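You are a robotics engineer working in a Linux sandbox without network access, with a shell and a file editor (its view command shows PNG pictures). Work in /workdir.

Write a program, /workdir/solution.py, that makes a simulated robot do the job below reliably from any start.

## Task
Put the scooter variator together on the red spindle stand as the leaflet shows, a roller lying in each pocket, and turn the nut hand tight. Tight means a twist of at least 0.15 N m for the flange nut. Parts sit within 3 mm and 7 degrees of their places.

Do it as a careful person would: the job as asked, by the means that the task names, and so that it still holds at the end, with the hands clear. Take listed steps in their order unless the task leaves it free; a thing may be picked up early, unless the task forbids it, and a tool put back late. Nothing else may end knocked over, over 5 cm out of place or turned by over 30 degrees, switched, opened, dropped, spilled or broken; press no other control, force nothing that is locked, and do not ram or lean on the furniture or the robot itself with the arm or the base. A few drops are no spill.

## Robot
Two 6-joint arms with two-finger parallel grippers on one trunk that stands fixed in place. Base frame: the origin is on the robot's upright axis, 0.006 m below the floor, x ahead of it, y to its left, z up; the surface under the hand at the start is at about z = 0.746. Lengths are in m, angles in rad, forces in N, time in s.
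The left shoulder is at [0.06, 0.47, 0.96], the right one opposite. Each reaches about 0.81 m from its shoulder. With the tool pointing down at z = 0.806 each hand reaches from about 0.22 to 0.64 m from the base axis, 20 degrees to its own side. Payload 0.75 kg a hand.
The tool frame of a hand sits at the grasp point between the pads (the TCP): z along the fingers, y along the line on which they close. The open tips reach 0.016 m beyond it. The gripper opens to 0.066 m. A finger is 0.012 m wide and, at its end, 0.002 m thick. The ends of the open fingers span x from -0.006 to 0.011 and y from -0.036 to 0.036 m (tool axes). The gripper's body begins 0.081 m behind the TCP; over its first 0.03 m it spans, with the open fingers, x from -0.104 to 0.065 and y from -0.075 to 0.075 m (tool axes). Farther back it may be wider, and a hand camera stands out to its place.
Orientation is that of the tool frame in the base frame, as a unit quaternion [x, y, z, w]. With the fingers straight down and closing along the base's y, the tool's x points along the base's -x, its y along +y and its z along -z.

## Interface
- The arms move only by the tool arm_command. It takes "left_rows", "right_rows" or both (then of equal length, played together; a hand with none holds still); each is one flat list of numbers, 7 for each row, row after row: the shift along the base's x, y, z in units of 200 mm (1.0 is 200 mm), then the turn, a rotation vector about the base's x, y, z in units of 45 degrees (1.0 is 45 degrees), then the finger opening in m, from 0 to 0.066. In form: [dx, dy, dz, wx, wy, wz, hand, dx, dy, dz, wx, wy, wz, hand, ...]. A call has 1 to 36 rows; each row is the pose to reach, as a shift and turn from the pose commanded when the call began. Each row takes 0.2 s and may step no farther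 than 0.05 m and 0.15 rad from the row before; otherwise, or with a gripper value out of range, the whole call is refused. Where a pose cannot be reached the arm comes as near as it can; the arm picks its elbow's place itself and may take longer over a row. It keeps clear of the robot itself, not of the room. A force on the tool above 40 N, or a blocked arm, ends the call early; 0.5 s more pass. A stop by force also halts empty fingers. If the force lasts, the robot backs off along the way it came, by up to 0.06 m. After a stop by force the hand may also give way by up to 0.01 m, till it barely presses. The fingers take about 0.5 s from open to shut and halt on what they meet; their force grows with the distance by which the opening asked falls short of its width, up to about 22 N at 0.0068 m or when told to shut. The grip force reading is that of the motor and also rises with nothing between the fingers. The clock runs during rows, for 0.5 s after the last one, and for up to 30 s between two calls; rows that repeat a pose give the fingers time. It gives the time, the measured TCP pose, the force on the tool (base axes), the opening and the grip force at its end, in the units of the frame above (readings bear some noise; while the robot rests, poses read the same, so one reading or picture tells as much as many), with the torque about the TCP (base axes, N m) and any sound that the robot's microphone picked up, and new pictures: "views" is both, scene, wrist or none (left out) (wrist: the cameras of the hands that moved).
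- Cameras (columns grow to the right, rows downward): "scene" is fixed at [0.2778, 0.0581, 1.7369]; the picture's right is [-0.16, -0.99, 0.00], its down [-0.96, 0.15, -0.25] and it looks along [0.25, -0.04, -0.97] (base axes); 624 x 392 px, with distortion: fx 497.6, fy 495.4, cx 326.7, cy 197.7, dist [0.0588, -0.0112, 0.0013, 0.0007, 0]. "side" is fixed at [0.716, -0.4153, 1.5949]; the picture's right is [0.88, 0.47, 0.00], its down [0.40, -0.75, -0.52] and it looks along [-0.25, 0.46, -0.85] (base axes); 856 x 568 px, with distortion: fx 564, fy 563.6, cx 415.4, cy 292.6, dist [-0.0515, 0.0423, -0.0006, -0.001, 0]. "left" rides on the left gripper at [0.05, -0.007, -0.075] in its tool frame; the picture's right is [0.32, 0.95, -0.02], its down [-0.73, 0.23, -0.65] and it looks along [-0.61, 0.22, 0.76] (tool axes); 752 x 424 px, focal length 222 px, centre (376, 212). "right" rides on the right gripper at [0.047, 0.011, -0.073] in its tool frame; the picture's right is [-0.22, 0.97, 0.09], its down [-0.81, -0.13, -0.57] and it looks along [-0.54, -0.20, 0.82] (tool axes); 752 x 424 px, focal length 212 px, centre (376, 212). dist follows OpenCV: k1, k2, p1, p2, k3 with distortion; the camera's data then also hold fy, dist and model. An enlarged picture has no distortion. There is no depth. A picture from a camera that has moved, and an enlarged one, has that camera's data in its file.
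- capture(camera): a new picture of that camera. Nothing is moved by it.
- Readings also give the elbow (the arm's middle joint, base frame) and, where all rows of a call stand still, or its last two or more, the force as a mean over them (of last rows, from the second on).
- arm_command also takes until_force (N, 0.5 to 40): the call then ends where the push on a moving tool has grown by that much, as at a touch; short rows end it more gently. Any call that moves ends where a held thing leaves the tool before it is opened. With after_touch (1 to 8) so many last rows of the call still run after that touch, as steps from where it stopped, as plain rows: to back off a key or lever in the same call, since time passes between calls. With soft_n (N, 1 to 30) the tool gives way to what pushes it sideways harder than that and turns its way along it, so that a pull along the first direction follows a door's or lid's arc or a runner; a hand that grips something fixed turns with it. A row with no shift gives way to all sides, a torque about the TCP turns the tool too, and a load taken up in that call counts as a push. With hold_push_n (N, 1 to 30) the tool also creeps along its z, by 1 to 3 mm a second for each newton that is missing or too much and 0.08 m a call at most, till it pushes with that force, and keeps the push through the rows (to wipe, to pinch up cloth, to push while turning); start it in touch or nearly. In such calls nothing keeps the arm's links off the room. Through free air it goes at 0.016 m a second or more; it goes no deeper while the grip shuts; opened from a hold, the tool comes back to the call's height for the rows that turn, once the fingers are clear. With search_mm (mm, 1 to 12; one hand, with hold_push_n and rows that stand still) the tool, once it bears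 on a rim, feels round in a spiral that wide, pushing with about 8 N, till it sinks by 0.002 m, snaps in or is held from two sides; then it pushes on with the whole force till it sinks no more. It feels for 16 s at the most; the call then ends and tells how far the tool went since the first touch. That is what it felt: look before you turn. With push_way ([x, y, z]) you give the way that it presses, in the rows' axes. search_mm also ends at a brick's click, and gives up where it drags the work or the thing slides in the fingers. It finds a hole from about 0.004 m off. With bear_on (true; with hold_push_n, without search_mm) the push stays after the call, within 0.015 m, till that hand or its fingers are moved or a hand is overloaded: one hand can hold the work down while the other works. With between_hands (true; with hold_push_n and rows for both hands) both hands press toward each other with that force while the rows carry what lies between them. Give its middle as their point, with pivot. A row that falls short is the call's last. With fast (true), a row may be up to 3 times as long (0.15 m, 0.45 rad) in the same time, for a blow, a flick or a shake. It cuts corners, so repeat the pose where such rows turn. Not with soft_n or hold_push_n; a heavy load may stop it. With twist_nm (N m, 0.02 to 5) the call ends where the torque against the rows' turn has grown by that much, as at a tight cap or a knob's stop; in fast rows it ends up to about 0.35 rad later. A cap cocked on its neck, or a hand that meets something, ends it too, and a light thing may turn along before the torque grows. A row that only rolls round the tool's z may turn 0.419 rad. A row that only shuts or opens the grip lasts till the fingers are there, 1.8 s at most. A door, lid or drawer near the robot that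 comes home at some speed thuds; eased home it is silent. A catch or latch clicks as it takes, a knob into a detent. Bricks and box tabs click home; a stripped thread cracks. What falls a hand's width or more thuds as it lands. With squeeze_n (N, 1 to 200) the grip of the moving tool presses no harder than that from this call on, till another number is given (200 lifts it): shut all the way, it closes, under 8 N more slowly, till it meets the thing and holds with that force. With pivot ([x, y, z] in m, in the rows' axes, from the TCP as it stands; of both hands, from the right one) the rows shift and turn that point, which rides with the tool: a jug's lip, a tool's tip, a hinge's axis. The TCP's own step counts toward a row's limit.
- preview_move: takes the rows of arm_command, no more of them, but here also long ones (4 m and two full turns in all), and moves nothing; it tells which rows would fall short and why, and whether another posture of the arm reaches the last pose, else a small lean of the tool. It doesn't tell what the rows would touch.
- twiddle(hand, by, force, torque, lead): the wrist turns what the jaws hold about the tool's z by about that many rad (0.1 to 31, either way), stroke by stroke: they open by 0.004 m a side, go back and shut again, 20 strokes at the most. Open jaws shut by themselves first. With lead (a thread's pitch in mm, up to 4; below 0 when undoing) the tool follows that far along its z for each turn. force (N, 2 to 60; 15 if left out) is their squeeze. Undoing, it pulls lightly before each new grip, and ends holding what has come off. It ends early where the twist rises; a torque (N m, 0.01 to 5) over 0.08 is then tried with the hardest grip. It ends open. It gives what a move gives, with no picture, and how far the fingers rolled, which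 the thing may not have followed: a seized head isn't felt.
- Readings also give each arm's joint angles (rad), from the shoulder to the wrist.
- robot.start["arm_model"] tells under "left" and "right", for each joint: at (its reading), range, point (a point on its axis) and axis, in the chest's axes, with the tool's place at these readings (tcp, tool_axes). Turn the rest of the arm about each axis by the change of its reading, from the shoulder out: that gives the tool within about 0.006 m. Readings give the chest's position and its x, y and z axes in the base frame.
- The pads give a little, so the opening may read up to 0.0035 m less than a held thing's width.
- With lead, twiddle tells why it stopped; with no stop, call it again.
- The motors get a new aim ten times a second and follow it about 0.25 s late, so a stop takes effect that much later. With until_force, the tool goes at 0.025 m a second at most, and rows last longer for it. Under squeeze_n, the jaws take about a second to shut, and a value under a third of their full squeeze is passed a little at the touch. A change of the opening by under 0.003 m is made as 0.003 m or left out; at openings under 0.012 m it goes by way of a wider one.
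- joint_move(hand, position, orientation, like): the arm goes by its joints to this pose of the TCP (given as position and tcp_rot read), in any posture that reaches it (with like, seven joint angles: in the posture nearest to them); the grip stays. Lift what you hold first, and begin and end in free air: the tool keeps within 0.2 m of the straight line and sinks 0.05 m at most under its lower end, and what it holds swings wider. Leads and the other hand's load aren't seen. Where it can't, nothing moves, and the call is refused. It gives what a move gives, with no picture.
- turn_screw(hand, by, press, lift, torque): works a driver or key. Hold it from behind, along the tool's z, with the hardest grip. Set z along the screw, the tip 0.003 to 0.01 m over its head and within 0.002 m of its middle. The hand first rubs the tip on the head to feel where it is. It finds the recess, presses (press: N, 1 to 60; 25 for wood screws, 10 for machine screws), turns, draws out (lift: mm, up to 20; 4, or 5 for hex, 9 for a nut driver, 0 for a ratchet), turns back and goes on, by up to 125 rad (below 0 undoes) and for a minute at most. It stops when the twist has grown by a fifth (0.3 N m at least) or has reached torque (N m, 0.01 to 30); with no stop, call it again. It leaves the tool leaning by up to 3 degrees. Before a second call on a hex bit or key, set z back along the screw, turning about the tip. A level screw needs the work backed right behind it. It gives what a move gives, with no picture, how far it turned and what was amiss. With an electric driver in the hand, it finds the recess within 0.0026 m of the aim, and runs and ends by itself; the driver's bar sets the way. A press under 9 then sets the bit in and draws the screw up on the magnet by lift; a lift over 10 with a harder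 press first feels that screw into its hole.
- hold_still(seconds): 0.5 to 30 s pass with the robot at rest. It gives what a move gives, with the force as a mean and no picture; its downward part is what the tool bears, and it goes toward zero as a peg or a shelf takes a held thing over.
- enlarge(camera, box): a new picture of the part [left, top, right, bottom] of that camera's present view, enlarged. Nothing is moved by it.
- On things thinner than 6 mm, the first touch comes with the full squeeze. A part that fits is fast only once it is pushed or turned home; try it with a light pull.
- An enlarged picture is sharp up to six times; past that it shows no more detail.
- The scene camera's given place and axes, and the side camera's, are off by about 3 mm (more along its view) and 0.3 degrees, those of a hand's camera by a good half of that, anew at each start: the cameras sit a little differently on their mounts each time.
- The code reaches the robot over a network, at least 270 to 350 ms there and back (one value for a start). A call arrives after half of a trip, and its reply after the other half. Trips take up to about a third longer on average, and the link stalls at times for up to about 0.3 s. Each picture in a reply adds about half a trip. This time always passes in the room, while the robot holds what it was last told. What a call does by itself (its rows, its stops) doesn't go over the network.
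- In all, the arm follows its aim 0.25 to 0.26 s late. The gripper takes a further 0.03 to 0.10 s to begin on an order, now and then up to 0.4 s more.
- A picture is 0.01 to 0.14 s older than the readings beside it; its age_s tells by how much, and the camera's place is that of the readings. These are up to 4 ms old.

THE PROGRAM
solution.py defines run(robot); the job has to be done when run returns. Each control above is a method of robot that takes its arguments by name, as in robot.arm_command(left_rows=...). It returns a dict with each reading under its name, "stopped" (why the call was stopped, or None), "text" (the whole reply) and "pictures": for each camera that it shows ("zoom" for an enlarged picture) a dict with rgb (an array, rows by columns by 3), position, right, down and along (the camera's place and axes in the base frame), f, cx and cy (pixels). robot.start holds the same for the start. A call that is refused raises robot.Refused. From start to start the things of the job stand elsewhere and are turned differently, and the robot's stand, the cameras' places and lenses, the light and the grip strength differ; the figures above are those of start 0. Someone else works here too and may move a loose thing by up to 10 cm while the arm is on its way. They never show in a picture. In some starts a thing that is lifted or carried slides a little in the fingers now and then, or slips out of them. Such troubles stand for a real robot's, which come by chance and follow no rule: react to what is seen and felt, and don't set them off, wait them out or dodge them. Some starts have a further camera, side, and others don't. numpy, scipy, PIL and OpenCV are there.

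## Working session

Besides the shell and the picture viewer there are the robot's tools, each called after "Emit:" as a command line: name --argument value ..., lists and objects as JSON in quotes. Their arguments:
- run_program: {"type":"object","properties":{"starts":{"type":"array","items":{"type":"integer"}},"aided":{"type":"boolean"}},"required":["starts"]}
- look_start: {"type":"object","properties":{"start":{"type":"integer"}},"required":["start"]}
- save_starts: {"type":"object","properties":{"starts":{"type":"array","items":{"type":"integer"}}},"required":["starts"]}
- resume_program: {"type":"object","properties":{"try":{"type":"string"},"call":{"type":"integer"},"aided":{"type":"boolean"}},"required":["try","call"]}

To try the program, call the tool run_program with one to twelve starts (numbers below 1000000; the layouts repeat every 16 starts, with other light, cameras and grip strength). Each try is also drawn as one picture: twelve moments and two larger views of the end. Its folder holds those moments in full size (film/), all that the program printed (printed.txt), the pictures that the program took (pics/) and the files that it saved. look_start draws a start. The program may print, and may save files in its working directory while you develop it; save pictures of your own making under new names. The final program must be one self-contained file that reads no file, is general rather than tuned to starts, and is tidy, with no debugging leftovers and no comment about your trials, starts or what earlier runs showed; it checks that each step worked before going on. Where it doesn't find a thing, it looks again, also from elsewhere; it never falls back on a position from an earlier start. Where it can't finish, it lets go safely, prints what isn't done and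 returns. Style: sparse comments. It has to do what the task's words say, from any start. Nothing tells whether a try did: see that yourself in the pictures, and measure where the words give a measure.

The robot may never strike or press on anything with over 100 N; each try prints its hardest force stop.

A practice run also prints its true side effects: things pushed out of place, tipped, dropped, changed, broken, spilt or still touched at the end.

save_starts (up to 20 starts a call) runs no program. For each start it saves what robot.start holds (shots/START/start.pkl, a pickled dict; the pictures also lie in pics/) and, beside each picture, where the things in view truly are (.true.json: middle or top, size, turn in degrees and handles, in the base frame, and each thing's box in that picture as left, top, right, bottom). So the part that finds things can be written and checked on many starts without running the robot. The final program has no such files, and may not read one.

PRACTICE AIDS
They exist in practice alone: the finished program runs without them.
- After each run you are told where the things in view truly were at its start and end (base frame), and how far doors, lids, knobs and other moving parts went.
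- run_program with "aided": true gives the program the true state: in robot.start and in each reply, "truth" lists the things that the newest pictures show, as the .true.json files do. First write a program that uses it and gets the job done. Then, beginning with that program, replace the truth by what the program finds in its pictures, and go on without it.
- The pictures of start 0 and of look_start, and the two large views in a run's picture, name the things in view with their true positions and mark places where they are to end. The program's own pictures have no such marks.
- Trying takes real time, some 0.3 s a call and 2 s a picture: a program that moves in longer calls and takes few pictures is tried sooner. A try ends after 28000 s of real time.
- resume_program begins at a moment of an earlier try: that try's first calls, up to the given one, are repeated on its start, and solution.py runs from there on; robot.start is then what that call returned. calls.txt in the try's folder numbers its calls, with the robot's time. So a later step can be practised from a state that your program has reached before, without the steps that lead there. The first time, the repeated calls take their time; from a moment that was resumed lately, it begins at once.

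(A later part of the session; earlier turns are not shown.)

```bash
cd /workdir && cat src/h_bench.py
```

```text
# ---------------------------------------------------------------- the bench

WORK_PLACE = np.array([0.32, 0.0])   # both hands reach the spindle from straight above here
PLINTH = np.array([(x, y, z) for x, z in product((0.11, 0.15, 0.185, 0.207), (0.765, 0.795, 0.825, 0.85))
                   for y in np.arange(-0.5, 0.5, 0.012) if x > 0.2 or z > 0.84])   # the robot's own base, with a margin
LIKELY, SURE = 0.95, 1.2   # qualities of a fit


def cheapest(options, surcharge, name, least=8.0):
    """The option (cost, ...) whose cost is least with a surcharge that is only worked out where it matters."""
    best = None
    for cost, *option in sorted(options, key=lambda option: option[0]):
        if cost >= least:
            break
        cost += surcharge(*option)
        if cost < least:
            best, least = option, cost
    if best is None:
        raise Trouble(f'the arm cannot get at the {name}')
    trace('cheapest', name, least)
    return best


class Part:
    def __init__(self, kind, T, quality=SURE, seat=None):
        self.kind, self.T, self.quality, self.seat = kind, T, quality, seat
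        self.hold = None


class Bench:
    """What is known of the stand and the parts, and the ways to look at them."""

    def __init__(self, robot):
        self.robot = robot
        self.arms = [Arm(robot, 'left'), Arm(robot, 'right')]
        self.arm, self.witness = self.arms[0], None
        self.rescale(NOMINAL_SCALE)
        self.stand, self.taken_from, self.spin, self.table = None, None, 0.0, 0.746
        self.sightings, self.stand_places, self.calibrated, self.misfit = [], [], [], 0.0
        self.loose, self.fitted, self.tour, self.hunches = [], [], [], []
        self.tight, self.attempt = False, 0

    def rescale(self, scale):
        self.scale, self.k, self.shapes = scale, scale * MM, part_shapes(scale)

    @property
    def axle(self):
        """The stand's frame, turned with the sheave."""
        return pose(rot(EZ * self.spin), self.stand[:3, 3])

    def on_stand(self, kind):
        return [part for part in self.fitted if part.kind == kind]

    def middle(self, part):
        return apply(part.T, self.shapes[part.kind].centre)

    def lying_about(self, kind):
        return [part for part in self.loose if part.kind == kind]

    def undone(self):
        return [kind for kind, count in COUNTS.items() if len(self.on_stand(kind)) < count]

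    def missing(self, kind):
        return sum(part.kind == kind and part.quality >= SURE for part in self.loose + self.fitted) < COUNTS[kind]

    # ------------------------------------------------------------ getting about

    def park(self, arm):
        self.travel(arm, pose(attitude(-arm.sign * 70 * DEG), [0.2, arm.sign * 0.33, 1.0]))

    def switch(self, arm):
        if arm is not self.arm:
            self.park(self.arm)
            self.arm = arm
        return arm

    def arm_for(self, point):
        """Gives the turn to the arm that gets at a point more easily."""
        if abs(point[1]) < 0.07 and apart(point, self.arm.chain.shoulder) < 0.58:
            return self.arm
        return self.switch(min(self.arms, key=lambda arm: apart(point, arm.chain.shoulder)))

    def travel(self, arm, T, height=0.16, step=0.026):
        def raised(A):
            return arm.within_reach(shifted(A, EZ * max(0, self.table + height - A[2, 3])), 0.012)

        if arm.T[2, 3] < self.table + height - 0.01:
            arm.line(raised(arm.T), 0.7 * step)
        if arm.adrift:
            arm.sync()
        arm.swing(raised(T), step)
        if norm(gap(arm.T, T)[:3]) > 0.01:
            arm.line(T, 0.6 * step)

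    def facing(self, arm, point, distance, turn=0.0, tilt=0.0):
        while tilt < 65 * DEG:
            R = attitude(arm.bearing(point), tilt) @ rot(EZ * turn)
            T = pose(R, point - R @ (TIP + EZ * distance))
            if arm.slack(T) > 0.025:
                return T
            tilt += 3 * DEG
        raise Trouble('a place to look at is out of reach')

    def overlook(self, arm, point, radius):
        """A picture of a spot from well above, with the fingers out of the way."""
        for tilt in np.arange(0, 65, 3) * DEG:
            R = attitude(arm.bearing(point), tilt)
            T = pose(R, point - R @ (arm.mount[:3, 3] + 0.32 * rot(-EY * 13 * DEG) @ EZ))
            if arm.slack(T) > 0.03:
                break
        arm.order = WIDE
        self.travel(arm, arm.within_reach(T))
        return arm.look(point, radius)

    # ------------------------------------------------------------ the stand

    def assembly(self, veil=None):
        """The stand with its parts; a large part that may or may not be on it is named as the veil."""
        foot = self.shapes['spindle' if self.on_stand('sheave') else 'stand']
        veils = [(self.shapes[veil], spun(0, LEVEL[veil] * self.k))] if veil in LARGE else []
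        parts = [(self.shapes[part.kind], part.seat) for part in self.fitted if part.kind != 'roller']
        return Group([(foot, np.eye(4))] + parts, veils)

    def past_stand(self, view):
        """The same view, for things that the stand may hide in part."""
        view.blockers = view.blockers + [(self.assembly(), self.axle)]
        return view

    def note_stand(self, T):
        self.spin, self.witness = heading(T[:3, 0]), self.arm
        self.stand = pose(self.stand[:3, :3] if self.on_stand('sheave') else rot(EZ * self.spin), T[:3, 3])
        for part in self.fitted:
            part.T = self.axle @ part.seat

    def find_stand(self, arm, veil=None):
        near = [] if self.stand is None else [self.stand[:2, 3]]
        for x, y in near + [(0.5, 0), (0.38, 0), (0.6, 0), (0.5, 0.15), (0.5, -0.15), (0.28, 0)]:
            wide = self.overlook(arm, np.array([x, y, self.table]), 1)
            for point in red_patches(wide, self.table + 0.015)[:3]:
                view = arm.look(point + 0.015 * EZ, 0.1)
                guesses = [pose(rot(EZ * a * DEG), wide.on_level(wide.project(point), point[2] + z) - 0.015 * EZ)
                           for a in range(0, 120 if self.on_stand('sheave') else 90, 5) for z in (-0.024, 0, 0.024)]
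                fit = locate(view, self.assembly(veil), guesses, 0.04, stiffness(0.03, 5 * DEG), 8)
                if fit.score > 0.55 and fit.count > 100:
                    self.note_stand(fit.T)
                    self.stand_places.append(self.stand)
                    return
        raise Trouble('the stand is nowhere to be seen')

    def sight_stand(self, arm, distance, turn=0.0, tilt=0.0):
        """Adds a sighting of the bare stand to the calibration."""
        for _ in range(3):
            centre = apply(self.stand, (0, 0, 0.03))
            arm.order = WIDE
            self.travel(arm, self.facing(arm, centre, distance, turn, tilt))
            first = not any(seen[0] is arm for seen in self.sightings)
            view = arm.look(centre, 0.1 if first else 0.085)
            guesses = [self.stand @ spun(a * DEG, z) for a in range(-12, 13, 4) for z in (-0.01, 0, 0.01)]
            fit = locate(view, self.shapes['stand'], guesses, 0.06 if first else 0.03, stiffness(0.03, 5 * DEG))
            if fit.score > 0.55:
                seen = inv(view.T) @ fit.T
                seen[:3, 3] /= self.scale
                self.sightings.append([arm, arm.q, seen, len(self.stand_places) - 1])
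                if not self.calibrate():
                    self.stand_places.append(pose(rot(EZ * heading(fit.T[:3, 0])), fit.T[:3, 3]))
                    self.sightings[-1][3] += 1
                    self.calibrate()
                return
            self.find_stand(arm)
        raise Trouble('the stand does not show clearly')

    def calibrate(self):
        """Fits the joints' offsets, the parts' scale and the stand's places to the sightings; tells if they agree."""
        def take(x):
            for arm, own in zip(self.arms, x[2:30].reshape(2, 14)):
                arm.offsets, arm.shift = own[:6] * [0.7, 0.7, 0.7, 2.5, 2.5, 4] * DEG, own[6:9] * 5 * MM
                arm.bend = moved(np.eye(4), np.r_[own[9:12] * 1.2 * MM, own[12:] * 0.4 * DEG, 0])
            places = [moved(T, np.r_[own[:2] * 0.1, self.table + 0.05 * x[1] - T[2, 3], 0, 0, own[2]])
                      for T, own in zip(self.stand_places, x[30:].reshape(-1, 3))]
            return NOMINAL_SCALE + 0.025 * x[0], places

        def misses(x):
            scale, places = take(x)
            gaps = [gap(places[i], arm.pose_at(q) @ arm.mount @ pose(seen[:3, :3], seen[:3, 3] * scale))
                    for arm, q, seen, i in self.sightings]
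            return np.r_[np.ravel(gaps / np.repeat([0.5 * MM, 0.2 * DEG], 3)), x]

        result = least_squares(misses, np.zeros(30 + 3 * len(self.stand_places)), method='lm', xtol=1e-3, ftol=1e-3)
        scale, places = take(result.x)
        trace('cal', 2 * result.cost, scale, places[-1][:3, 3] * 1e3)
        self.rescale(scale)
        self.note_stand(places[-1])
        self.table = self.stand[2, 3]
        before, self.misfit = self.misfit, 2 * result.cost
        return self.misfit < before + 25

    def check_stand(self, arm, *blockers, veil=None, doubt=4 * MM):
        """Looks at the stand from where the hand is; what shows of it corrects its place."""
        view, model = arm.look(apply(self.stand, (0, 0, 0.055)), 0.07), self.assembly(veil)
        view.blockers += blockers
        if blockers and len(view.shown(model, self.axle)[0]) < 100:
            return view
        guesses = [self.axle @ spun(a * DEG) for a in (-6, 0, 6)]
        fit = locate(view, model, guesses, 4 * doubt, stiffness(doubt, [1.3 * doubt, 1.3 * doubt, 20 * doubt]), 3)
        if fit.score < 0.45:
            raise Trouble('the stand is not where it was')
        self.note_stand(fit.T)
        return view

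    def notch_turn(self, view, seat):
        """How far the plate's notch is turned from a piece's seat, going by where the plate's colour shows."""
        grid = np.mgrid[34.5:43.1:0.5, -13:13.1:0.25, :1].reshape(3, -1).T + EZ * (LEVEL['plate'] + 2.5)
        points = apply(self.axle @ pose(seat[:3, :3]), grid * self.k)
        seen = view.inside(view.project(points)) & view.clear(points)
        yellow, shifts = view.colours(points[seen]) @ [0, 1, -1], np.linspace(-6, 6, 49)
        gold = yellow > 0.6 * np.percentile(np.r_[yellow, 0], 70)
        agreement = (gold == (np.abs(grid[seen, 1] - shifts[:, None]) > 6.44)).sum(1) - 10 * np.abs(shifts)
        trace('notch', shifts[agreement.argmax()], agreement.max() / max(1, seen.sum()), seen.sum())
        return shifts[agreement.argmax()] / 40 if agreement.max() > 0.7 * seen.sum() else 0.0

    def visit_stand(self, arm, veil=None):
        for attempt in range(3):
            if attempt:
                self.find_stand(arm, veil)
            arm.order = WIDE
            self.travel(arm, self.facing(arm, apply(self.stand, (0, 0, 96 * self.k)), 0.052), 0.145)
            with suppress(Trouble):
                return self.check_stand(arm, veil=veil, doubt=(4 + 2 * attempt) * MM)
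        raise Trouble('the stand does not show clearly')

    def move_stand(self, place):
        def look():
            return self.visit_stand(arm) if self.calibrated[1:] else self.sight_stand(arm, 0.105)

        for attempt in range(8):
            if apart(self.stand[:3, 3], place) < (0.015 if attempt else 0.025):
                return
            arm = self.arm_for(max(self.stand[:2, 3], place, key=partial(apart, WORK_PLACE)))
            if not any(seen[0] is arm for seen in self.sightings):
                self.sight_stand(arm, 0.17)
            before, goal = self.stand[:3, 3], self.next_stop(arm, place)
            look()
            if apart(before, self.stand[:3, 3]) < 0.015:
                self.drag(arm, goal)
                look()
        raise Trouble('the stand does not slide to where it should')

    def off_mat(self, arm, middle, points):
        """Which of the points on the table round a middle show neither the green mat nor the stand."""
        seen, bare = np.zeros((2, len(points)), bool)
        for ahead in (0.05, -0.05):
            view = self.past_stand(self.overlook(arm, middle + ahead * toward(arm.bearing(middle)), 1))
            shown = view.inside(view.project(points)) & view.clear(points)
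            colours = view.colours(points[shown])
            bare[shown] |= (colours[:, 1] > 1.15 * colours[:, 0]) | (redness(colours) > 0.11)
            seen |= shown
        return seen & ~bare & (np.abs(apply(inv(self.stand), points)).max(1) > 0.066)

    def next_stop(self, arm, goal):
        """Where to slide the stand on its way to a goal so that it keeps to the bare mat."""
        def toll(stop):
            way = np.vstack([np.linspace(end, stop, int(apart(end, stop) / cell) + 1) for end in (here, goal)])
            x, y = np.clip(np.rint((way - middle[:2]) @ R[:2, :2] / cell).astype(int).T + n, 0, 2 * n)
            return cell * (1 + 100 * np.logaddexp(0, -clearance[x, y] / 0.005)).sum() + 0.05 * (stop is not goal)

        here, R, cell, n = self.stand[:2, 3], self.stand[:3, :3], 0.0025, 100
        if apart(here, goal) < 0.05:
            return goal
        middle = np.r_[(here + goal) / 2, self.table + 0.003]
        grid = middle + np.mgrid[-n:n + 1, -n:n + 1, :1].reshape(3, -1).T @ R.T * cell
        taken = cv2.erode(np.uint8(self.off_mat(arm, middle, grid)).reshape(2 * n + 1, -1), np.ones((3, 3), np.uint8))
        clearance = (cv2.distanceTransform(1 - taken, cv2.DIST_C, 3) - 1.5) * cell - 62.5 * self.k
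        aside = toward(heading(goal - here) + 90 * DEG)[:2]
        detours = [here + (goal - here) * share + aside * d
                   for share in (0, 0.2, 0.4, 0.6, 0.8) for d in np.arange(-9, 10) * 0.01 if abs(d) > 0.015]
        trace(plan_picture(clearance, taken, (np.array([here, min([goal] + detours, key=toll), goal]) - middle[:2]) @ R[:2, :2] / cell + n, toll(goal), min(map(toll, detours))))
        return min([goal] + detours, key=toll)

    def drag(self, arm, goal):
        """Slides the stand by its spindle or the clamped hub, with a finger behind it as nearly as the reach allows."""
        def surcharge(T, _):
            return 0 if arm.reaches(T) and arm.reaches(shifted(T, way)) else np.inf

        height = 90 if self.on_stand('plate') and not self.on_stand('nut') else 69 if self.fitted else 38
        point = apply(self.stand, EZ * height * self.k)
        way = np.r_[goal[:2] - point[:2], 0]
        options = []
        for yaw in arm.bearing(point) + np.arange(-90, 91, 5) * DEG:
            for tilt in np.arange(0, 49, 3) * DEG:
                R, skew = attitude(yaw, tilt), abs(toward(yaw) @ unit(way))
                past = toward(yaw) * 0.014 * np.sin(tilt)
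                options.append((skew + 0.5 * tilt + 3 * max(0, tilt - 33 * DEG), pose(R, point + past - R @ TIP), skew))
        T, skew = cheapest(options, surcharge, 'stand')
        trace('drag', skew, angle_between(T[:3, 2], -EZ) / DEG, way * 1e3)
< truncated lines 298-322 >
...orm(way)))
            q = arm.joints_for(goal, arm.q)
            give = arm.chain.jacobian(q)[:3].T @ pull / [43, 265, 227, 78, 37, 10.4]
            stroke = gap(arm.aim, arm.chain.fk(arm.lead(q, np.clip((q - arm.q) / 0.004, -1, 1)) + give))
            stroke /= max(1, norm(stroke[:3]) / 0.03)
            # The arm is stiffest toward its shoulder, so a tug that way starts a stand that sticks.
            tug = -0.02 * toward(arm.bearing(start[:3, 3])) * (count > 1 and done < 0.005)
            arm.command([shifted(moved(arm.aim, stroke * s), tug * np.sin(np.pi * s)) for s in (0.25, 0.5, 0.75, 1)])
            trace('haul', gap(start, arm.T)[:3] * 1e3, gap(start, arm.T)[3:] / DEG, 'lag', gap(arm.chain.fk(arm.q), arm.aim)[:3] * 1e3, 'pull', pull, arm.reply[arm.side + '_force'], arm.opening * 1e3)
            pull = pull + gap(arm.T, goal)[:3] * [80, 80, 40]
        arm.relax()

    # ------------------------------------------------------------ the loose parts

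    def tiles(self, arm, bearings, distances):
        """Points on the table, in a zigzag of rays from the arm's shoulder."""
        points = [arm.chain.shoulder + toward(-arm.sign * bearing * DEG) * distance
                  for i, bearing in enumerate(bearings) for distance in distances[::(-1) ** i]]
        return [np.r_[point[:2], self.table] for point in points if point[0] > 0.2]

    def plan_tour(self, near):
        """Plans two rounds of the whole table from different viewpoints, beginning near a point."""
        self.tour = []
        for bearings, distances in (((-8, 17, 42, 64), (0.23, 0.35, 0.47, 0.59, 0.71)),
                                    ((5, 30, 54), (0.29, 0.41, 0.53, 0.65))):
            points = [p for arm in self.arms for p in self.tiles(arm, bearings, distances) if p[1] * arm.sign > -0.07]
            points.append(self.stand[:3, 3])
            self.tour += sorted(points, key=lambda p: apart(p, near) + 0.15 * (p[1] * near[1] < -0.005))

    def survey(self, arm, point, radius=0.095):
        view = self.past_stand(self.overlook(arm, point, radius))
        for large, size, most in ((True, 0.045, 4), (False, 0.012, 20)):
            kinds = [kind for kind in self.undone() if (kind in LARGE) == large]
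            spots = [spot for spot in busy_spots(view, self.table + 0.018, size)
                     if any(apart(spot, other.chain.shoulder) < 0.82 for other in self.arms)]
            self.hunches += self.scan(arm, view, kinds, spots[:most], self.table)
        if apart(point, self.stand[:3, 3]) < 0.015 and self.missing(self.undone()[0]):
            self.search_stand(arm, self.undone()[0])

    def search_stand(self, arm, kind):
        """Looks for a part that has fallen onto the stand."""
        view = self.past_stand(self.overlook(arm, apply(self.stand, (0, 0, 0.03)), 0.12 if kind in LARGE else 0.09))
        grid = np.mgrid[-6:7, -6:7, :1].reshape(3, -1).T * 1.4 * min(self.shapes[kind].radius, 0.035)
        on_sheave = [(58, 0.06), (38, 0.045)] if self.on_stand('sheave') and kind != 'roller' else []
        for level, extent in on_sheave + [(14, 0.085)]:
            spots = apply(self.stand, grid[np.linalg.norm(grid, axis=1) < extent] + EZ * (level + 10) * self.k)
            spots = spots if kind in LARGE else spots[view.clear(spots)]
            self.hunches += self.scan(arm, view, [kind], spots, self.table + level * self.k)

    def rivals(self, view, part):
        """The known parts that a newly seen one may be taken for."""
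        centre, radius = self.middle(part), self.shapes[part.kind].radius
        return [p for p in self.loose + self.fitted if norm(self.middle(p) - centre) < 0.013
                or p.kind == part.kind and view.apart(self.middle(p), centre) < 0.85 * radius]

    def look_again(self, arm, part, close):
        """An enlargement from where the hand is, or from close by, where the hand's shade brings out a white part."""
        lookout, centre = arm.T, self.middle(part)
        if close:
            self.travel(arm, self.facing(arm, centre, 0.085))
        view = self.past_stand(arm.look(centre, self.shapes[part.kind].radius + 0.015))
        if close:
            self.travel(arm, lookout)
        return view

    def scan(self, arm, view, kinds, spots, floor):
        """Notes the parts that show at the spots of a view and again in a second picture; returns the other hunches."""
        def likeliest(view, point):
            fits = {kind: recognise(view, kind, self.shapes[kind], point, floor, min(self.shapes[kind].radius, 0.035))
                    for kind in kinds if self.missing(kind)}
            kind = max(fits, key=lambda kind: fits[kind].quality)
            return Part(kind, fits[kind].T, fits[kind].quality)

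        enlarged, hunches = [], []
        for spot in spots:
            if not any(map(self.missing, kinds)):
                break
            if any(p.quality >= SURE and apart(self.middle(p), spot) < self.shapes[p.kind].radius for p in self.loose):
                continue
            part, close = likeliest(view, spot), washed_out(view, spot) and apart(spot, arm.chain.shoulder) < 0.62
            if (part.quality < (0.55 if close else 0.75)
                    or any(view.apart(self.middle(part), centre) < 0.003 for centre in enlarged)):
                continue
            enlarged.append(self.middle(part))
            hunch = (part.kind, enlarged[-1], floor)
            part = likeliest(self.look_again(arm, part, close), enlarged[-1])
            if part.quality < LIKELY:
                hunches.append(hunch)
                continue
            part.quality += (SURE - LIKELY) * close
            rivals = self.rivals(view, part)
            trace('seen', part.kind, part.quality, self.middle(part) * 1e3, angle_between(part.T[:3, 2], EZ) / DEG, [(p.kind, round(p.quality, 2)) for p in rivals], close)
            if all(p in self.loose and p.quality < part.quality for p in rivals):
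                self.loose = [p for p in self.loose if p not in rivals] + [part]
        return hunches

    def follow_hunch(self, kind):
        """Looks from nearer by, and from several sides, where such a part has most often seemed to lie."""
        hunches = [hunch[1:] for hunch in self.hunches if hunch[0] == kind]
        if not hunches:
            raise Defeat(f'a {kind} is nowhere to be found')
        point, floor = max(hunches, key=lambda one: sum(apart(one[0], other[0]) < 0.015 for other in hunches))
        self.hunches = [hunch for hunch in self.hunches if hunch[0] != kind or apart(hunch[1], point) >= 0.015]
        arm = self.arm_for(point)
        for turn in (0, 70, -70):
            self.travel(arm, self.facing(arm, point, 0.16, turn * DEG))
            self.scan(arm, self.past_stand(arm.look(point, self.shapes[kind].radius + 0.035)), [kind], [point], floor)
            if self.lying_about(kind):
                return

    def find(self, kind):
        while not self.lying_about(kind):
            if self.tour:
                point = self.tour.pop(0)
                self.survey(self.arm_for(point), point)
            else:
                self.follow_hunch(kind)
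        return max(self.lying_about(kind),
                   key=lambda part: min(part.quality, SURE) - 0.1 * apart(part.T[:3, 3], self.stand[:3, 3]))

    def upended(self, arm, kind, T):
        """The same pose of a round part, taken with its upper or nearer end as its top and its y axis level."""
        centre = self.shapes[kind].centre
        up = EZ - 0.3 * toward(arm.bearing(T[:3, 3]))
        z = T[:3, 2] * np.sign(T[:3, 2] @ up)
        y = unit(np.cross(z, up if z[2] > 0.99 else EZ))
        return pose(np.c_[np.cross(y, z), y, z], apply(T, centre)) @ pose(None, -centre)

    def note_part(self, arm, part, fit):
        if fit.score < 0.5 or fit.quality < 0.75:
            raise Trouble(f'the {part.kind} is not where it was')
        part.T = self.upended(arm, part.kind, fit.T) if part.kind in ROUND else fit.T

    def inspect(self, arm, part):
        """Sees from close by how a part lies; a doubtful one is first looked at from farther off."""
        shape, sure, turn = self.shapes[part.kind], part.quality >= SURE, (0, 0, 70, -70)[self.attempt % 4] * DEG
        for distance in (0.16, 0.085)[sure:]:
            centre = self.middle(part)
            foot = apply(part.T, shape.points)[:, 2].min()
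            floor = foot - 0.006 if apart(centre, self.stand[:3, 3]) < 0.09 else self.table
            arm.order = WIDE
            beyond = centre + 0.4 * shape.radius * toward(arm.bearing(centre) - turn)
            self.travel(arm, self.facing(arm, beyond, distance, turn))
            view = self.past_stand(arm.look(centre, shape.radius * 0.85 + 0.018))
            anew = recognise(view, part.kind, shape, centre, floor, 0.014)
            same = locate(view, shape, [part.T], 0.008, stiffness(0.006, [DEG, DEG, 10 * DEG]))
            self.note_part(arm, part, same if sure and same.quality > 1 and same.support > 1.2 * anew.support else anew)

    def spot(self, arm, part):
        shape, centre = self.shapes[part.kind], self.middle(part)
        view = self.past_stand(arm.look(centre, shape.radius * 0.85 + 0.008))
        guesses = [shifted(part.T, unit(view.eye - centre) * d) for d in (-0.005, 0, 0.005)]
        self.note_part(arm, part, locate(view, shape, guesses, 0.008, stiffness(0.006, 10 * DEG)))

    # ------------------------------------------------------------ the fitted parts

    def pocket(self, angle, radius, flip):
        lying = rot(EZ * flip * DEG) @ rot(-EY * 90 * DEG)
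        return spun(angle * DEG, LEVEL['roller'] * self.k) @ pose(lying, EX * radius * self.k)

    def seats(self, kind):
        """The free places for such a part in the axle's frame."""
        level = LEVEL[kind] * self.k
        if kind == 'roller':
            seats = [self.pocket(a, 28, flip) for a in range(30, 360, 60) for flip in (90, -90)]
        elif kind == 'piece':
            seats = [spun(a * DEG, level) @ pose(None, EX * 40.4 * self.k) for a in (0, 120, 240)]
        else:
            return [spun(a * DEG, level) for a in range(0, 360, 120 if kind == 'plate' else 15)]
        return [seat for seat in seats if all(norm(gap(seat, p.seat)[:3]) > 0.012 for p in self.on_stand(kind))]

    def entered(self, kind, T):
        """The seat toward which a part in that pose has already got some of the way, if any."""
        for seat in sorted(self.seats(kind), key=lambda seat: norm(gap(self.axle @ seat, T)[3:]))[:kind != 'roller']:
            miss = gap(self.axle @ seat, T)
            if norm(miss[:2]) < 0.005 and T[2, 2] > 0.9 and miss[2] < (ENTRIES[kind][0] - 2) * self.k:
                return seat
        return None

    def take_stock(self, arm, kind):
        """Sees which parts of a kind sit in their places; those that are on the stand amiss count as loose."""
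        self.fitted = [part for part in self.fitted if part.kind != kind]
        self.loose = [part for part in self.loose if apart(self.middle(part), self.stand[:3, 3]) > 0.055]
        view = self.past_stand(self.visit_stand(arm, kind))
        if kind == 'roller':
            return self.check_pockets(arm, view)
        for seat in self.seats(kind)[:COUNTS[kind]]:
            self.check_seat(arm, view, kind, seat)

    def check_seat(self, arm, view, kind, seat):
        def plausible(fit):
            return colour_share(view, kind, apply(fit.T, body_points(shape))) > 0.4

        shape, home = self.shapes[kind], self.axle @ seat
        guesses = [home @ spun(a * DEG, rise * self.k) for rise in np.arange(0, ENTRIES[kind][0], 5)
                   for a in ([0] if kind == 'piece' else SPINS[kind])]
        rough = locate(view, shape, guesses, 0.003, stiffness([MM, MM, 3 * MM], 5 * DEG), 8, plausible)
        if rough.score < 0.5:
            return
        view = self.past_stand(arm.look(apply(rough.T, shape.centre), shape.radius * 0.85 + 0.008))
        turn = wrap(heading(rough.T[:3, 0]) - heading(home[:3, 0]), 120 * DEG)
        fit = locate(view, shape, [rough.T, home @ spun(turn)], 0.002, stiffness([MM / 2, MM / 2, 3 * MM], 3 * DEG))
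        turn = wrap(heading(fit.T[:3, 0]) - heading(home[:3, 0]), 120 * DEG)
        trace('RESULT', kind, fit.score, fit.closure, gap(home, fit.T)[:3] * 1e3, angle_between(fit.T[:3, 2], EZ) / DEG, turn / DEG)
        if fit.score < (0.6 if kind == 'nut' else 0.5):   # the bare thread has some of the nut's edges
            return
        leeway = (5 if kind == 'piece' else 3) * MM   # a piece is either down in its notch or stands 8 mm higher
        if (np.abs(gap(home, fit.T)[:3]).max() > leeway or angle_between(fit.T[:3, 2], EZ) > 7 * DEG
                or kind == 'plate' and abs(turn) > 2 * DEG or kind == 'nut' and not self.tight):
            self.loose.append(Part(kind, fit.T))
            return
        if kind == 'sheave':
            self.spin += turn
        elif kind in ('plate', 'nut'):
            seat = seat @ spun(turn)
        self.fitted.append(Part(kind, self.axle @ seat, seat=seat))

    def check_pockets(self, arm, view):
        """A pocket is filled where blue shows just as a roller at its bottom would; other blue is looked into."""
        blue = full_blue(view)
        back = np.array([9 * toward(a * DEG) + z * EZ for a in range(-50, 51, 10) for z in range(-5, 6)]) * self.k
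        for angle in range(30, 360, 60):
            seat = self.pocket(angle, 25.6, 90)
            trace('pocket', angle, colour_share(view, 'roller', apply(self.axle @ seat, back)))
            if colour_share(view, 'roller', apply(self.axle @ seat, back)) > 0.6:
                self.fitted.append(Part('roller', self.axle @ seat, seat=seat))
                blue &= ~silhouette(view, apply(self.axle @ seat, self.shapes['roller'].points), 1.5 * MM)
        level = self.table + 55 * self.k
        _, _, stats, centres = cv2.connectedComponentsWithStats(blue.astype(np.uint8))
        for area, uv in zip(stats[1:, cv2.CC_STAT_AREA], centres[1:]):
            point = view.on_level(uv, level)
            if area > (4.5 * MM * view.f / view.depth(point)) ** 2 and apart(point, self.stand[:3, 3]) < 0.06:
                trace('stray', area, point * 1e3)
                self.check_stray(arm, point)

    def check_stray(self, arm, point):
        view = self.past_stand(arm.look(point, 0.03))
        fit = max((recognise(view, 'roller', self.shapes['roller'], point, self.table + level * self.k, 0.008)
                   for level in (33, 46)), key=lambda fit: fit.support)
        if fit.quality < 0.8 or any(norm(gap(fit.T, p.T)[:3]) < 0.01 for p in self.lying_about('roller')):
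            return
        under = [p for p in self.on_stand('roller') if apart(fit.T[:3, 3], p.T[:3, 3]) < 0.008]
        if not any(norm(gap(fit.T, p.T)[:3]) < 0.004 for p in under):
            self.fitted = [p for p in self.fitted if p not in under]
            self.loose.append(Part('roller', fit.T))
```

```bash
cd /workdir && cat src/e_arm.py && cat sb.sh tr.sh && cat exp/dbg.py
```

```text
# ---------------------------------------------------------------- the arms

JOINTS = [0, 1, 3, 4, 5, 6]
DOWN = np.diag([-1.0, 1, -1])
TIP = np.array([3.3, 0, 16.3]) * MM
WIDE = 0.066
HAND = [((-32, 32), (-75, 75), (-200, -81)), ((32, 66), (-28, 28), (-95, -74)), ((-112, -32), (-28, 28), (-135, -95))]
HAND_CORNERS = np.array([(x, y, z) for xs, ys, zs in HAND for x in xs for y in ys for z in zs]) * MM


class Trouble(Exception):
    """A step did not work out."""


class Stopped(Trouble):
    """The robot ended a move early."""


class Defeat(Exception):
    """The job cannot be finished."""


def attitude(yaw, tilt=0.0):
    """Fingers down and leaning toward yaw by tilt; the camera sits on the side opposite to yaw."""
    return rot(EZ * yaw) @ rot(-EY * tilt) @ DOWN


def finger_shape(opening, grow=-0.1):
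    s = Shape(1, 2)
    for half in (np.eye(3), MIRROR):
        out = np.array([0, opening / 2 / MM, 0])
        tip = np.array([(8.24, 0, 16.44), (-1.6, -0.1, 16.22), (8.22, 1.79, 16.44), (-1.6, 1.79, 16.22)]) + out
        root = np.array([(23.86, 8.74, -65), (-30.63, 8.07, -65), (24.63, 37.74, -65), (-30.63, 37.74, -65)]) + out
        s.line([tip[0], tip[1], (tip[1] + root[1]) / 2], half)
        s.line([tip[2], 0.6 * tip[2] + 0.4 * root[2]], half)
        s.solid(np.vstack([tip, root]), half, grow)
        s.box((10, 27.5), out[1] + np.array([6.5, 38]), (-64, -46), half, grow)
    return s


def hand_shape(opening):
    s = finger_shape(opening)
    for box in HAND:
        s.box(*box)
    return s


def reading_pose(reply, side):
    return pose(Rotation.from_quat(reply[side + '_tcp_rot']).as_matrix(), reply[side + '_position'])


class Chain:
    def __init__(self, start, side):
        model = start['arm_model'][side]
        chest = pose(Rotation.from_matrix(np.array(start['chest axes']).T).as_matrix(), start['chest position'])
        self.at, self.limits = np.array(model['at'])[JOINTS], np.array(model['range'])[JOINTS]
        self.points = apply(chest, np.array(model['point'])[JOINTS])
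        self.axes = unit(np.array(model['axis'])[JOINTS] @ chest[:3, :3].T)
        self.home = chest @ pose(Rotation.from_matrix(np.array(model['tool_axes']).T).as_matrix(), model['tcp'])
        self.shoulder, self.wrist = self.points[1], apply(inv(self.home), self.points[4])
        self.reach = norm(self.points[2] - self.points[1]) + norm(self.points[4] - self.points[2])

    def frames(self, q):
        R, p, axes, points = np.eye(3), np.zeros(3), [], []
        for axis, point, angle in zip(self.axes, self.points, q - self.at):
            axes.append(R @ axis)
            points.append(R @ point + p)
            R = R @ rot(axis * angle)
            p = points[-1] - R @ point
        return pose(R, p) @ self.home, np.array(axes), np.array(points)

    def fk(self, q):
        return self.frames(q)[0]

    def jacobian(self, q):
        T, axes, points = self.frames(q)
        return np.vstack([np.cross(axes, T[:3, 3] - points).T, axes.T])

    def ik(self, T, q):
        for _ in range(30):
            miss = gap(self.fk(q), T)
            if np.abs(miss).max() < 1e-5:
                break
            J = self.jacobian(q)
            step = np.linalg.solve(J.T @ J + 1e-5 * np.eye(6), J.T @ miss)
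            q = q + step / max(1, np.abs(step).max() / 0.4)
        return q

    def solve(self, T):
        """The elbow-up posture for a pose."""
        before, after = (heading(apply(A, self.wrist) - self.shoulder) for A in (self.home, T))
        q = np.array([self.at[0] + self.axes[0, 2] * wrap(after - before), 0.6, 1.2, 0, 1.2, 0])
        A, axes, _ = self.frames(q)
        across = A[:3, :3].T @ turn_onto(T[:3, 2], A[:3, 2]) @ T[:3, 0]
        q[5] = heading(across) * (axes[5] @ A[:3, 2])
        return wrap(self.ik(T, q))


class Arm:
    """One arm. Poses are where the tool truly is, as far as the calibration knows; q are joint readings."""

    FRICTION = np.array([2.4, 14.5, 5.5, 1.7, 2.5, 1.8]) * 1e-3
    SAG = np.array([0, 39, 24, 0, 45, 0]) * 1e-3
    SCATTER = np.array([0.5, 1.5, 2.5, 1.2, 2.0, 2.0]) * 1e-3
    BREAKAWAY = np.array([0.5, 0.5, 3, 3, 8, 6]) * 1e-3
    SUBSETS = np.array([[bool(k >> j & 1) for j in range(6)] for k in range(1, 64)])

    def __init__(self, robot, side):
        self.robot, self.side, self.sign = robot, side, 1 if side == 'left' else -1
        self.chain = Chain(robot.start, side)
        self.offsets, self.shift, self.bend = np.zeros(6), np.zeros(3), np.eye(4)
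        self.trim, self.friction = np.zeros(6), self.FRICTION.copy()
        self.order, self.grip, self.aim, self.adrift = WIDE, 0.0, reading_pose(robot.start, side), True
        self.note(robot.start)
        self.given_mount = inv(reading_pose(robot.start, side)) @ camera_pose(robot.start['pictures'][side])
        self.mount, self.pictures = self.given_mount, 1

    def note(self, reply):
        self.reply, self.opening = reply, reply[self.side + '_opening']
        self.q = self.chain.ik(reading_pose(reply, self.side), np.array(reply[self.side + '_joint angles'])[JOINTS])

    def pose_at(self, q):
        return shifted(self.chain.fk(q + self.offsets) @ self.bend, self.shift)

    @property
    def T(self):
        return self.pose_at(self.q)

    @property
    def holding(self):
        return self.grip > 0 and abs(self.opening - self.grip) < 0.0035

    @property
    def twist(self):
        """The torque with which the tool turns what it holds about its z."""
        return -float(self.T[:3, 2] @ self.reply[self.side + '_moment'])

    def joints_for(self, T, near=None):
        T = shifted(T, -self.shift) @ inv(self.bend)
        return (self.chain.solve(T) if near is None else self.chain.ik(T, near + self.offsets)) - self.offsets

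    def slack(self, T):
        """How much farther the wrist could reach."""
        return self.chain.reach - norm(apply(T, self.chain.wrist) - self.shift - self.chain.shoulder)

    def bearing(self, point):
        return heading(point - self.chain.shoulder)

    def reaches(self, T):
        if self.slack(T) < 0.012:
            return False
        q = self.joints_for(T)
        low, high = self.chain.limits.T
        spare = np.array([0.1, 0.02, 0.1, 0.1, 0.1, 0.15])
        return bool(norm(gap(self.pose_at(q), T)) < 1e-3 and q[4] > 0.2 and abs(q[3]) < 1.3
                    and np.all((q > low + spare) & (q < high - spare)))

    def lead(self, q, way):
        """The aim that brings the joints to q against gravity and friction when they come the given way."""
        return q + self.SAG * self.chain.jacobian(q)[2] + self.trim + way * self.friction

    def sync(self):
        """Gives the robot a known aim, from which the rows count. A stopped or shortened move leaves it unknown."""
        self.trim, self.friction = np.zeros(6), self.FRICTION.copy()
        aim = self.chain.fk(self.lead(self.q, 0))
        self.note(self.robot.joint_move(hand=self.side, position=aim[:3, 3].tolist(),
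                                        orientation=Rotation.from_matrix(aim[:3, :3]).as_quat().tolist(),
                                        like=np.insert(self.q, 2, 0).tolist()))
        self.aim, self.adrift = aim, bool(self.reply['stopped'])

    def command(self, aims, **options):
        rows, last = [], self.aim
        for aim in aims:
            step = gap(last, aim)
            n = int(max(norm(step[:3]) / 0.048, norm(step[3:]) / 0.145)) + 1
            rows += [moved(last, step * k / n) for k in range(1, n)] + [aim]
            last = aim
        for i in range(0, len(rows), 36):
            batch = rows[i:i + 36]
            flat = [np.r_[gap(self.aim, aim) / np.repeat([0.2, 45 * DEG], 3), self.order] for aim in batch]
            self.note(self.robot.arm_command(**{self.side + '_rows': np.ravel(flat).round(9).tolist()}, **options))
            self.aim, self.adrift = batch[-1], self.adrift or 'out of reach' in self.reply['text']
            if self.reply['stopped']:
                self.aim, self.adrift = reading_pose(self.reply, self.side), True
                raise Stopped(self.reply['stopped'])
            if self.grip and not self.holding:
                raise Trouble('the fingers have lost their hold')

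    def follow(self, path, learn=True, way=None, **options):
        ways = np.clip(np.diff([self.q] + path, axis=0) * len(path) / 0.004, -1, 1) if way is None else [way]
        self.command([self.chain.fk(self.lead(q, w)) for q, w in zip(path, ways)], **options)
        if learn:
            miss = np.clip(path[-1] - self.q, -0.012, 0.012)
            self.trim = np.clip(self.trim + 0.25 * miss, -0.03, 0.03)
            self.friction = np.clip(self.friction + 0.12 * miss * ways[-1], 0.4 * self.FRICTION, 1.4 * self.FRICTION)

    def relax(self):
        self.follow([self.q], False)

    def line(self, T, step=0.012, **options):
        A, path = self.T, [self.q]
        way = gap(A, T)
        n = int(max(norm(way[:3]) / step, norm(way[3:]) / 0.1)) + 1
        for k in range(1, n + 1):
            path.append(self.joints_for(moved(A, way * k / n), path[-1]))
        self.follow(path[1:], **options)

    def swing(self, T, step=0.026):
        """Goes straight through free air, easing in and out, and turns the tool the way its joints allow."""
        start, way, path = self.T[:3, 3], self.joints_for(T) - self.q, []
        n = int(max(norm(T[:3, 3] - start) / step, np.abs(way).max() / 0.09)) + 2
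        for share in np.sin(np.pi / 2 * np.arange(1, n + 1) / n) ** 2:
            q = self.q + way * share
            A = pose(self.pose_at(q)[:3, :3], start + (T[:3, 3] - start) * share)
            path.append(self.joints_for(self.within_reach(A, 0.01), q))
        self.follow(path)

    def within_reach(self, T, slack=0.02):
        while self.slack(T) < slack:
            T = shifted(T, -0.002 * toward(self.bearing(T[:3, 3])))
        return T

    def nudge(self, miss, tolerance):
        """Corrects a small miss with those joints that do it with the least scatter."""
        J, miss = self.chain.jacobian(self.q + self.offsets) / tolerance[:, None], miss / tolerance
        scatter = (J ** 2).sum(0) * self.SCATTER ** 2
        steps = np.zeros(self.SUBSETS.shape)
        for step, used in zip(steps, self.SUBSETS):
            A = J[:, used]
            step[used] = np.linalg.solve(A.T @ A + 0.002 * np.diag((A ** 2).sum(0)), A.T @ miss)
        step = steps[np.argmin(((steps @ J.T - miss) ** 2).sum(1) + self.SUBSETS @ scatter)]
        self.follow([self.q + step], way=np.clip(step / self.BREAKAWAY, -1, 1))

    def settle(self, T, across=0.6 * MM, height=1.2 * MM, turn=1.0 * DEG, tries=12):
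        tolerance = np.array([across, across, height, turn, turn, turn])
        for _ in range(tries):
            miss = gap(self.T, T)
            if np.all(np.abs(miss) < tolerance):
                return
            if norm(miss[:3]) > 0.004 or norm(miss[3:]) > 5 * DEG:
                self.line(T, 0.004)
            else:
                self.nudge(miss, tolerance)

    def jaws(self, opening):
        self.order, self.grip = float(np.clip(opening, 0, WIDE)), 0.0
        self.command([self.aim] * 2)

    def roll(self, angle, pitch=0.0, **options):
        angles = np.linspace(0, angle, int(abs(angle) / 0.14) + 3)[1:]
        self.command([self.aim @ spun(a, pitch * a / (2 * np.pi)) for a in angles], **options)

    def look(self, centre, radius):
        """An enlarged picture of a ball in the room from the hand's camera."""
        whole = View(self.robot.start['pictures'][self.side], self.T @ self.mount)
        picture = enlarge(self.robot, self.side, whole, centre, radius)
        camera = camera_pose(picture)
        drift = gap(self.given_mount, inv(reading_pose(self.reply, self.side)) @ camera)
        if norm(drift[:3]) < MM:
            self.pictures += 1
            self.given_mount = moved(self.given_mount, drift / self.pictures)
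        self.q = self.chain.ik(camera @ inv(self.given_mount), self.q)
        view = View(picture, self.T @ self.mount)
        view.blockers = [(finger_shape(self.opening, 0.7), self.T)]
        return view

    def find_mount(self):
        """Corrects the camera's place on the hand by the edges of the fingers."""
        view = self.look(apply(self.T, (0, 0, -0.005)), 0.028)
        view.T, view.blockers = self.given_mount, []
        fingers = finger_shape(self.opening, -0.4)
        fingers.points = fingers.points - view.eye
        fingers.hulls = []
        given = pose(None, view.eye)
        prior = stiffness(1.5 * MM, 0.15 * DEG)
        starts = [shifted(given, view.T[:3, :3] @ (x, y, 0) * MM) for x in (-2.5, 0, 2.5) for y in (-2.5, 0, 2.5)]
        fit = max((refine(view, fingers, T, prior, given) for T in starts), key=lambda f: f.score)
        if fit.score > 0.6:
            self.mount = given @ inv(fit.T) @ view.T
        return fit.score > 0.6
#!/bin/bash
for d in /workdir/runs/$1_start*; do echo -n "${d##*start}: "; grep SETBACK $d/trace.txt | sed -e 's/ SETBACK /:/' -e 's/stopped in row [0-9]* ([a-z]* hand): //' -e 's/; the commanded.*//' -e 's/the //g' -e 's/ is not where it was/ gone/' -e 's/ does not sit in its place/ unseated/' -e 's/held thing left tool/SLIP/' -e 's/grip missed/missed/' -e 's/ does not go in/ stuck/' | cut -c1-40 | tr '\n' ',' ; echo; done
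#!/bin/bash
# tr.sh run_start from to [width]
awk -v a=$2 -v b=$3 '$1>=a && $1<=b' /workdir/runs/${1/_/_start}/trace.txt | sed 's/  */ /g' | cut -c1-${4:-125}


# ---------------------------------------------------------------- development only
import pickle,time,traceback,os,resource,io,base64,zlib
np.set_printoptions(precision=1,suppress=True,linewidth=200)
TR=open('trace.txt','w');NP=[0];NC=[0];JOB=[None];QUIET=[0];SET=[]
def trace(*a):
    if a==(None,):return
    if a[0]=='SETBACK':SET.append('%d:%s'%(NC[0],a[1][:60]))
    print('%d'%NC[0],*[('%.4g'%x if isinstance(x,float) else x) for x in a],file=TR,flush=True)
def overlay(view,items,text):
    im=np.ascontiguousarray(view.rgb[...,::-1])
    for S,T in items:
        if T is None:continue
        X,D=view.shown(S,T)
        if not len(X):continue
        _,uv,n=view.outline(X,D,T);off,cl=view.nearest_edges(uv,n,1.5)
        for u,o,c in zip(uv,off,cl):cv2.circle(im,tuple(np.rint(u*16).astype(int).tolist()),16,(0,255,0) if c>.3 and abs(o)<1.5 else (0,0,255),-1,cv2.LINE_AA,4)
    NP[0]+=1;text='%d %s'%(NC[0],text)
    cv2.putText(im,text,(5,24),0,.8,(0,0,0),5);cv2.putText(im,text,(5,24),0,.8,(0,255,255),2)
    cv2.imwrite('o%04d_%03d.jpg'%(NC[0],NP[0]),im,[cv2.IMWRITE_JPEG_QUALITY,80])
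def kind_of(S):return next((k for k,v in JOB[0].shapes.items() if v is S),'group')
_locate=locate;_recognise=recognise;_note_part=Bench.note_part;_scan=Bench.scan;_init=Job.__init__
def locate(view,shape,guesses,*a,**k):
    f=_locate(view,shape,guesses,*a,**k)
    if not QUIET[0]:
        g=gap(guesses[len(guesses)//2],f.T)
        trace('  locate',kind_of(shape),'%.2f %.2f'%(f.score,f.closure),f.count,f.T[:3,3]*1e3,'d',g[:3]*1e3,g[3:]/DEG)
        overlay(view,[(shape,f.T)],'%s %.2f'%(kind_of(shape),f.score))
    return f
def recognise(view,kind,shape,*a):
    QUIET[0]+=1;f=_recognise(view,kind,shape,*a);QUIET[0]-=1
    if not QUIET[0]:
        trace('  recognise',kind,'%.2f %.2f'%(f.score,f.closure),f.count,*([] if f.T is None else [f.T[:3,3]*1e3,angle_between(f.T[:3,2],EZ)/DEG]))
        overlay(view,[(shape,f.T)],'%s %.2f'%(kind,f.score))
    return f
def scan(*a):
    QUIET[0]+=1
    try:return _scan(*a)
    finally:QUIET[0]-=1
def init(self,r):JOB[0]=self;_init(self,r)
Bench.scan=scan;Job.__init__=init
class Spy:
    def __init__(s,r):s.r=r;s.start=r.start;s.Refused=r.Refused;s.time=0
    def __getattr__(s,n):
        def call(**k):
            try:r=getattr(s.r,n)(**k)
            except s.Refused as e:trace('REFUSED',n,e);raise
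            if NC[0]==2000:NC[0]+=1;raise Defeat('the cap on calls is reached')
            NC[0]+=1;s.time=r.get('time',s.time)
            extra=[l for l in r['text'].split('\n') if not l.startswith(('time','left_','right_','chest','left joints','right joints','truth'))]
            if extra and n not in('enlarge','capture'):trace('   >',n,' | '.join(extra)[:400])
            return r
        return call
class Pk(pickle.Pickler):
    def persistent_id(s,o):
        if isinstance(o,Spy):return 'robot'
        if isinstance(o,type) and globals().get(o.__name__) is o and o in(Job,Arm,Chain,Part):return o.__name__
def save(job,name):
    shapes,job.shapes=job.shapes,None
    pics={s:{k:v for k,v in job.robot.start['pictures'][s].items() if k!='rgb'} for s in('left','right')}
    for a in job.arms:a.reply={k:v for k,v in a.reply.items() if k!='pictures'}
    Pk(open('state_%04d_%s.pkl'%(NC[0],name),'wb'),2).dump((job,pics));job.shapes=shapes
def load(robot,blob):
    class Un(pickle.Unpickler):
        def persistent_load(s,n):return robot if n=='robot' else globals()[n]
    job,pics=Un(io.BytesIO(zlib.decompress(base64.b64decode(blob)))).load();job.rescale(job.scale)
    robot.start=dict(robot.start);robot.start['pictures']={s:dict(v,rgb=np.zeros((424,752,3),np.uint8)) for s,v in pics.items()}
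    return job
_run=run
def run(robot):
    t0=time.time();robot=Spy(robot)
    try:
        if 'STATE' in globals():
            NC[0]=CALL;job=JOB[0]=load(robot,STATE)
            if 'rest' in globals():rest(job)
            else:
                Job.wake=Job.get_bearings=lambda s:None
                try:job.work()
                finally:job.withdraw()
        else:_run(robot)
        save(JOB[0],'end')
    except Exception:
        trace(traceback.format_exc());print(traceback.format_exc().strip().split('\n')[-1][-150:])
    print('calls %d sim %.0f real %.0f cpu %.0f'%(NC[0],robot.time,time.time()-t0,time.process_time()),len(SET),'setbacks')
def plan_picture(clearance,taken,pts,a,b):
    im=np.zeros(taken.shape+(3,),np.uint8);im[clearance<.015]=(0,70,70);im[clearance<0]=(0,0,130);im[taken>0]=255
    cv2.polylines(im,[np.int32(pts[:,::-1])],False,(0,255,0),1);cv2.circle(im,tuple(np.int32(pts[0,::-1]).tolist()),2,(255,255,0),-1)
    cv2.putText(im,'%d %.2f %.2f'%(NC[0],a,b),(2,12),0,.4,(0,160,255),1);cv2.imwrite('plan%04d.png'%NC[0],im)
    return 'toll %.3f %.3f'%(a,b)
```

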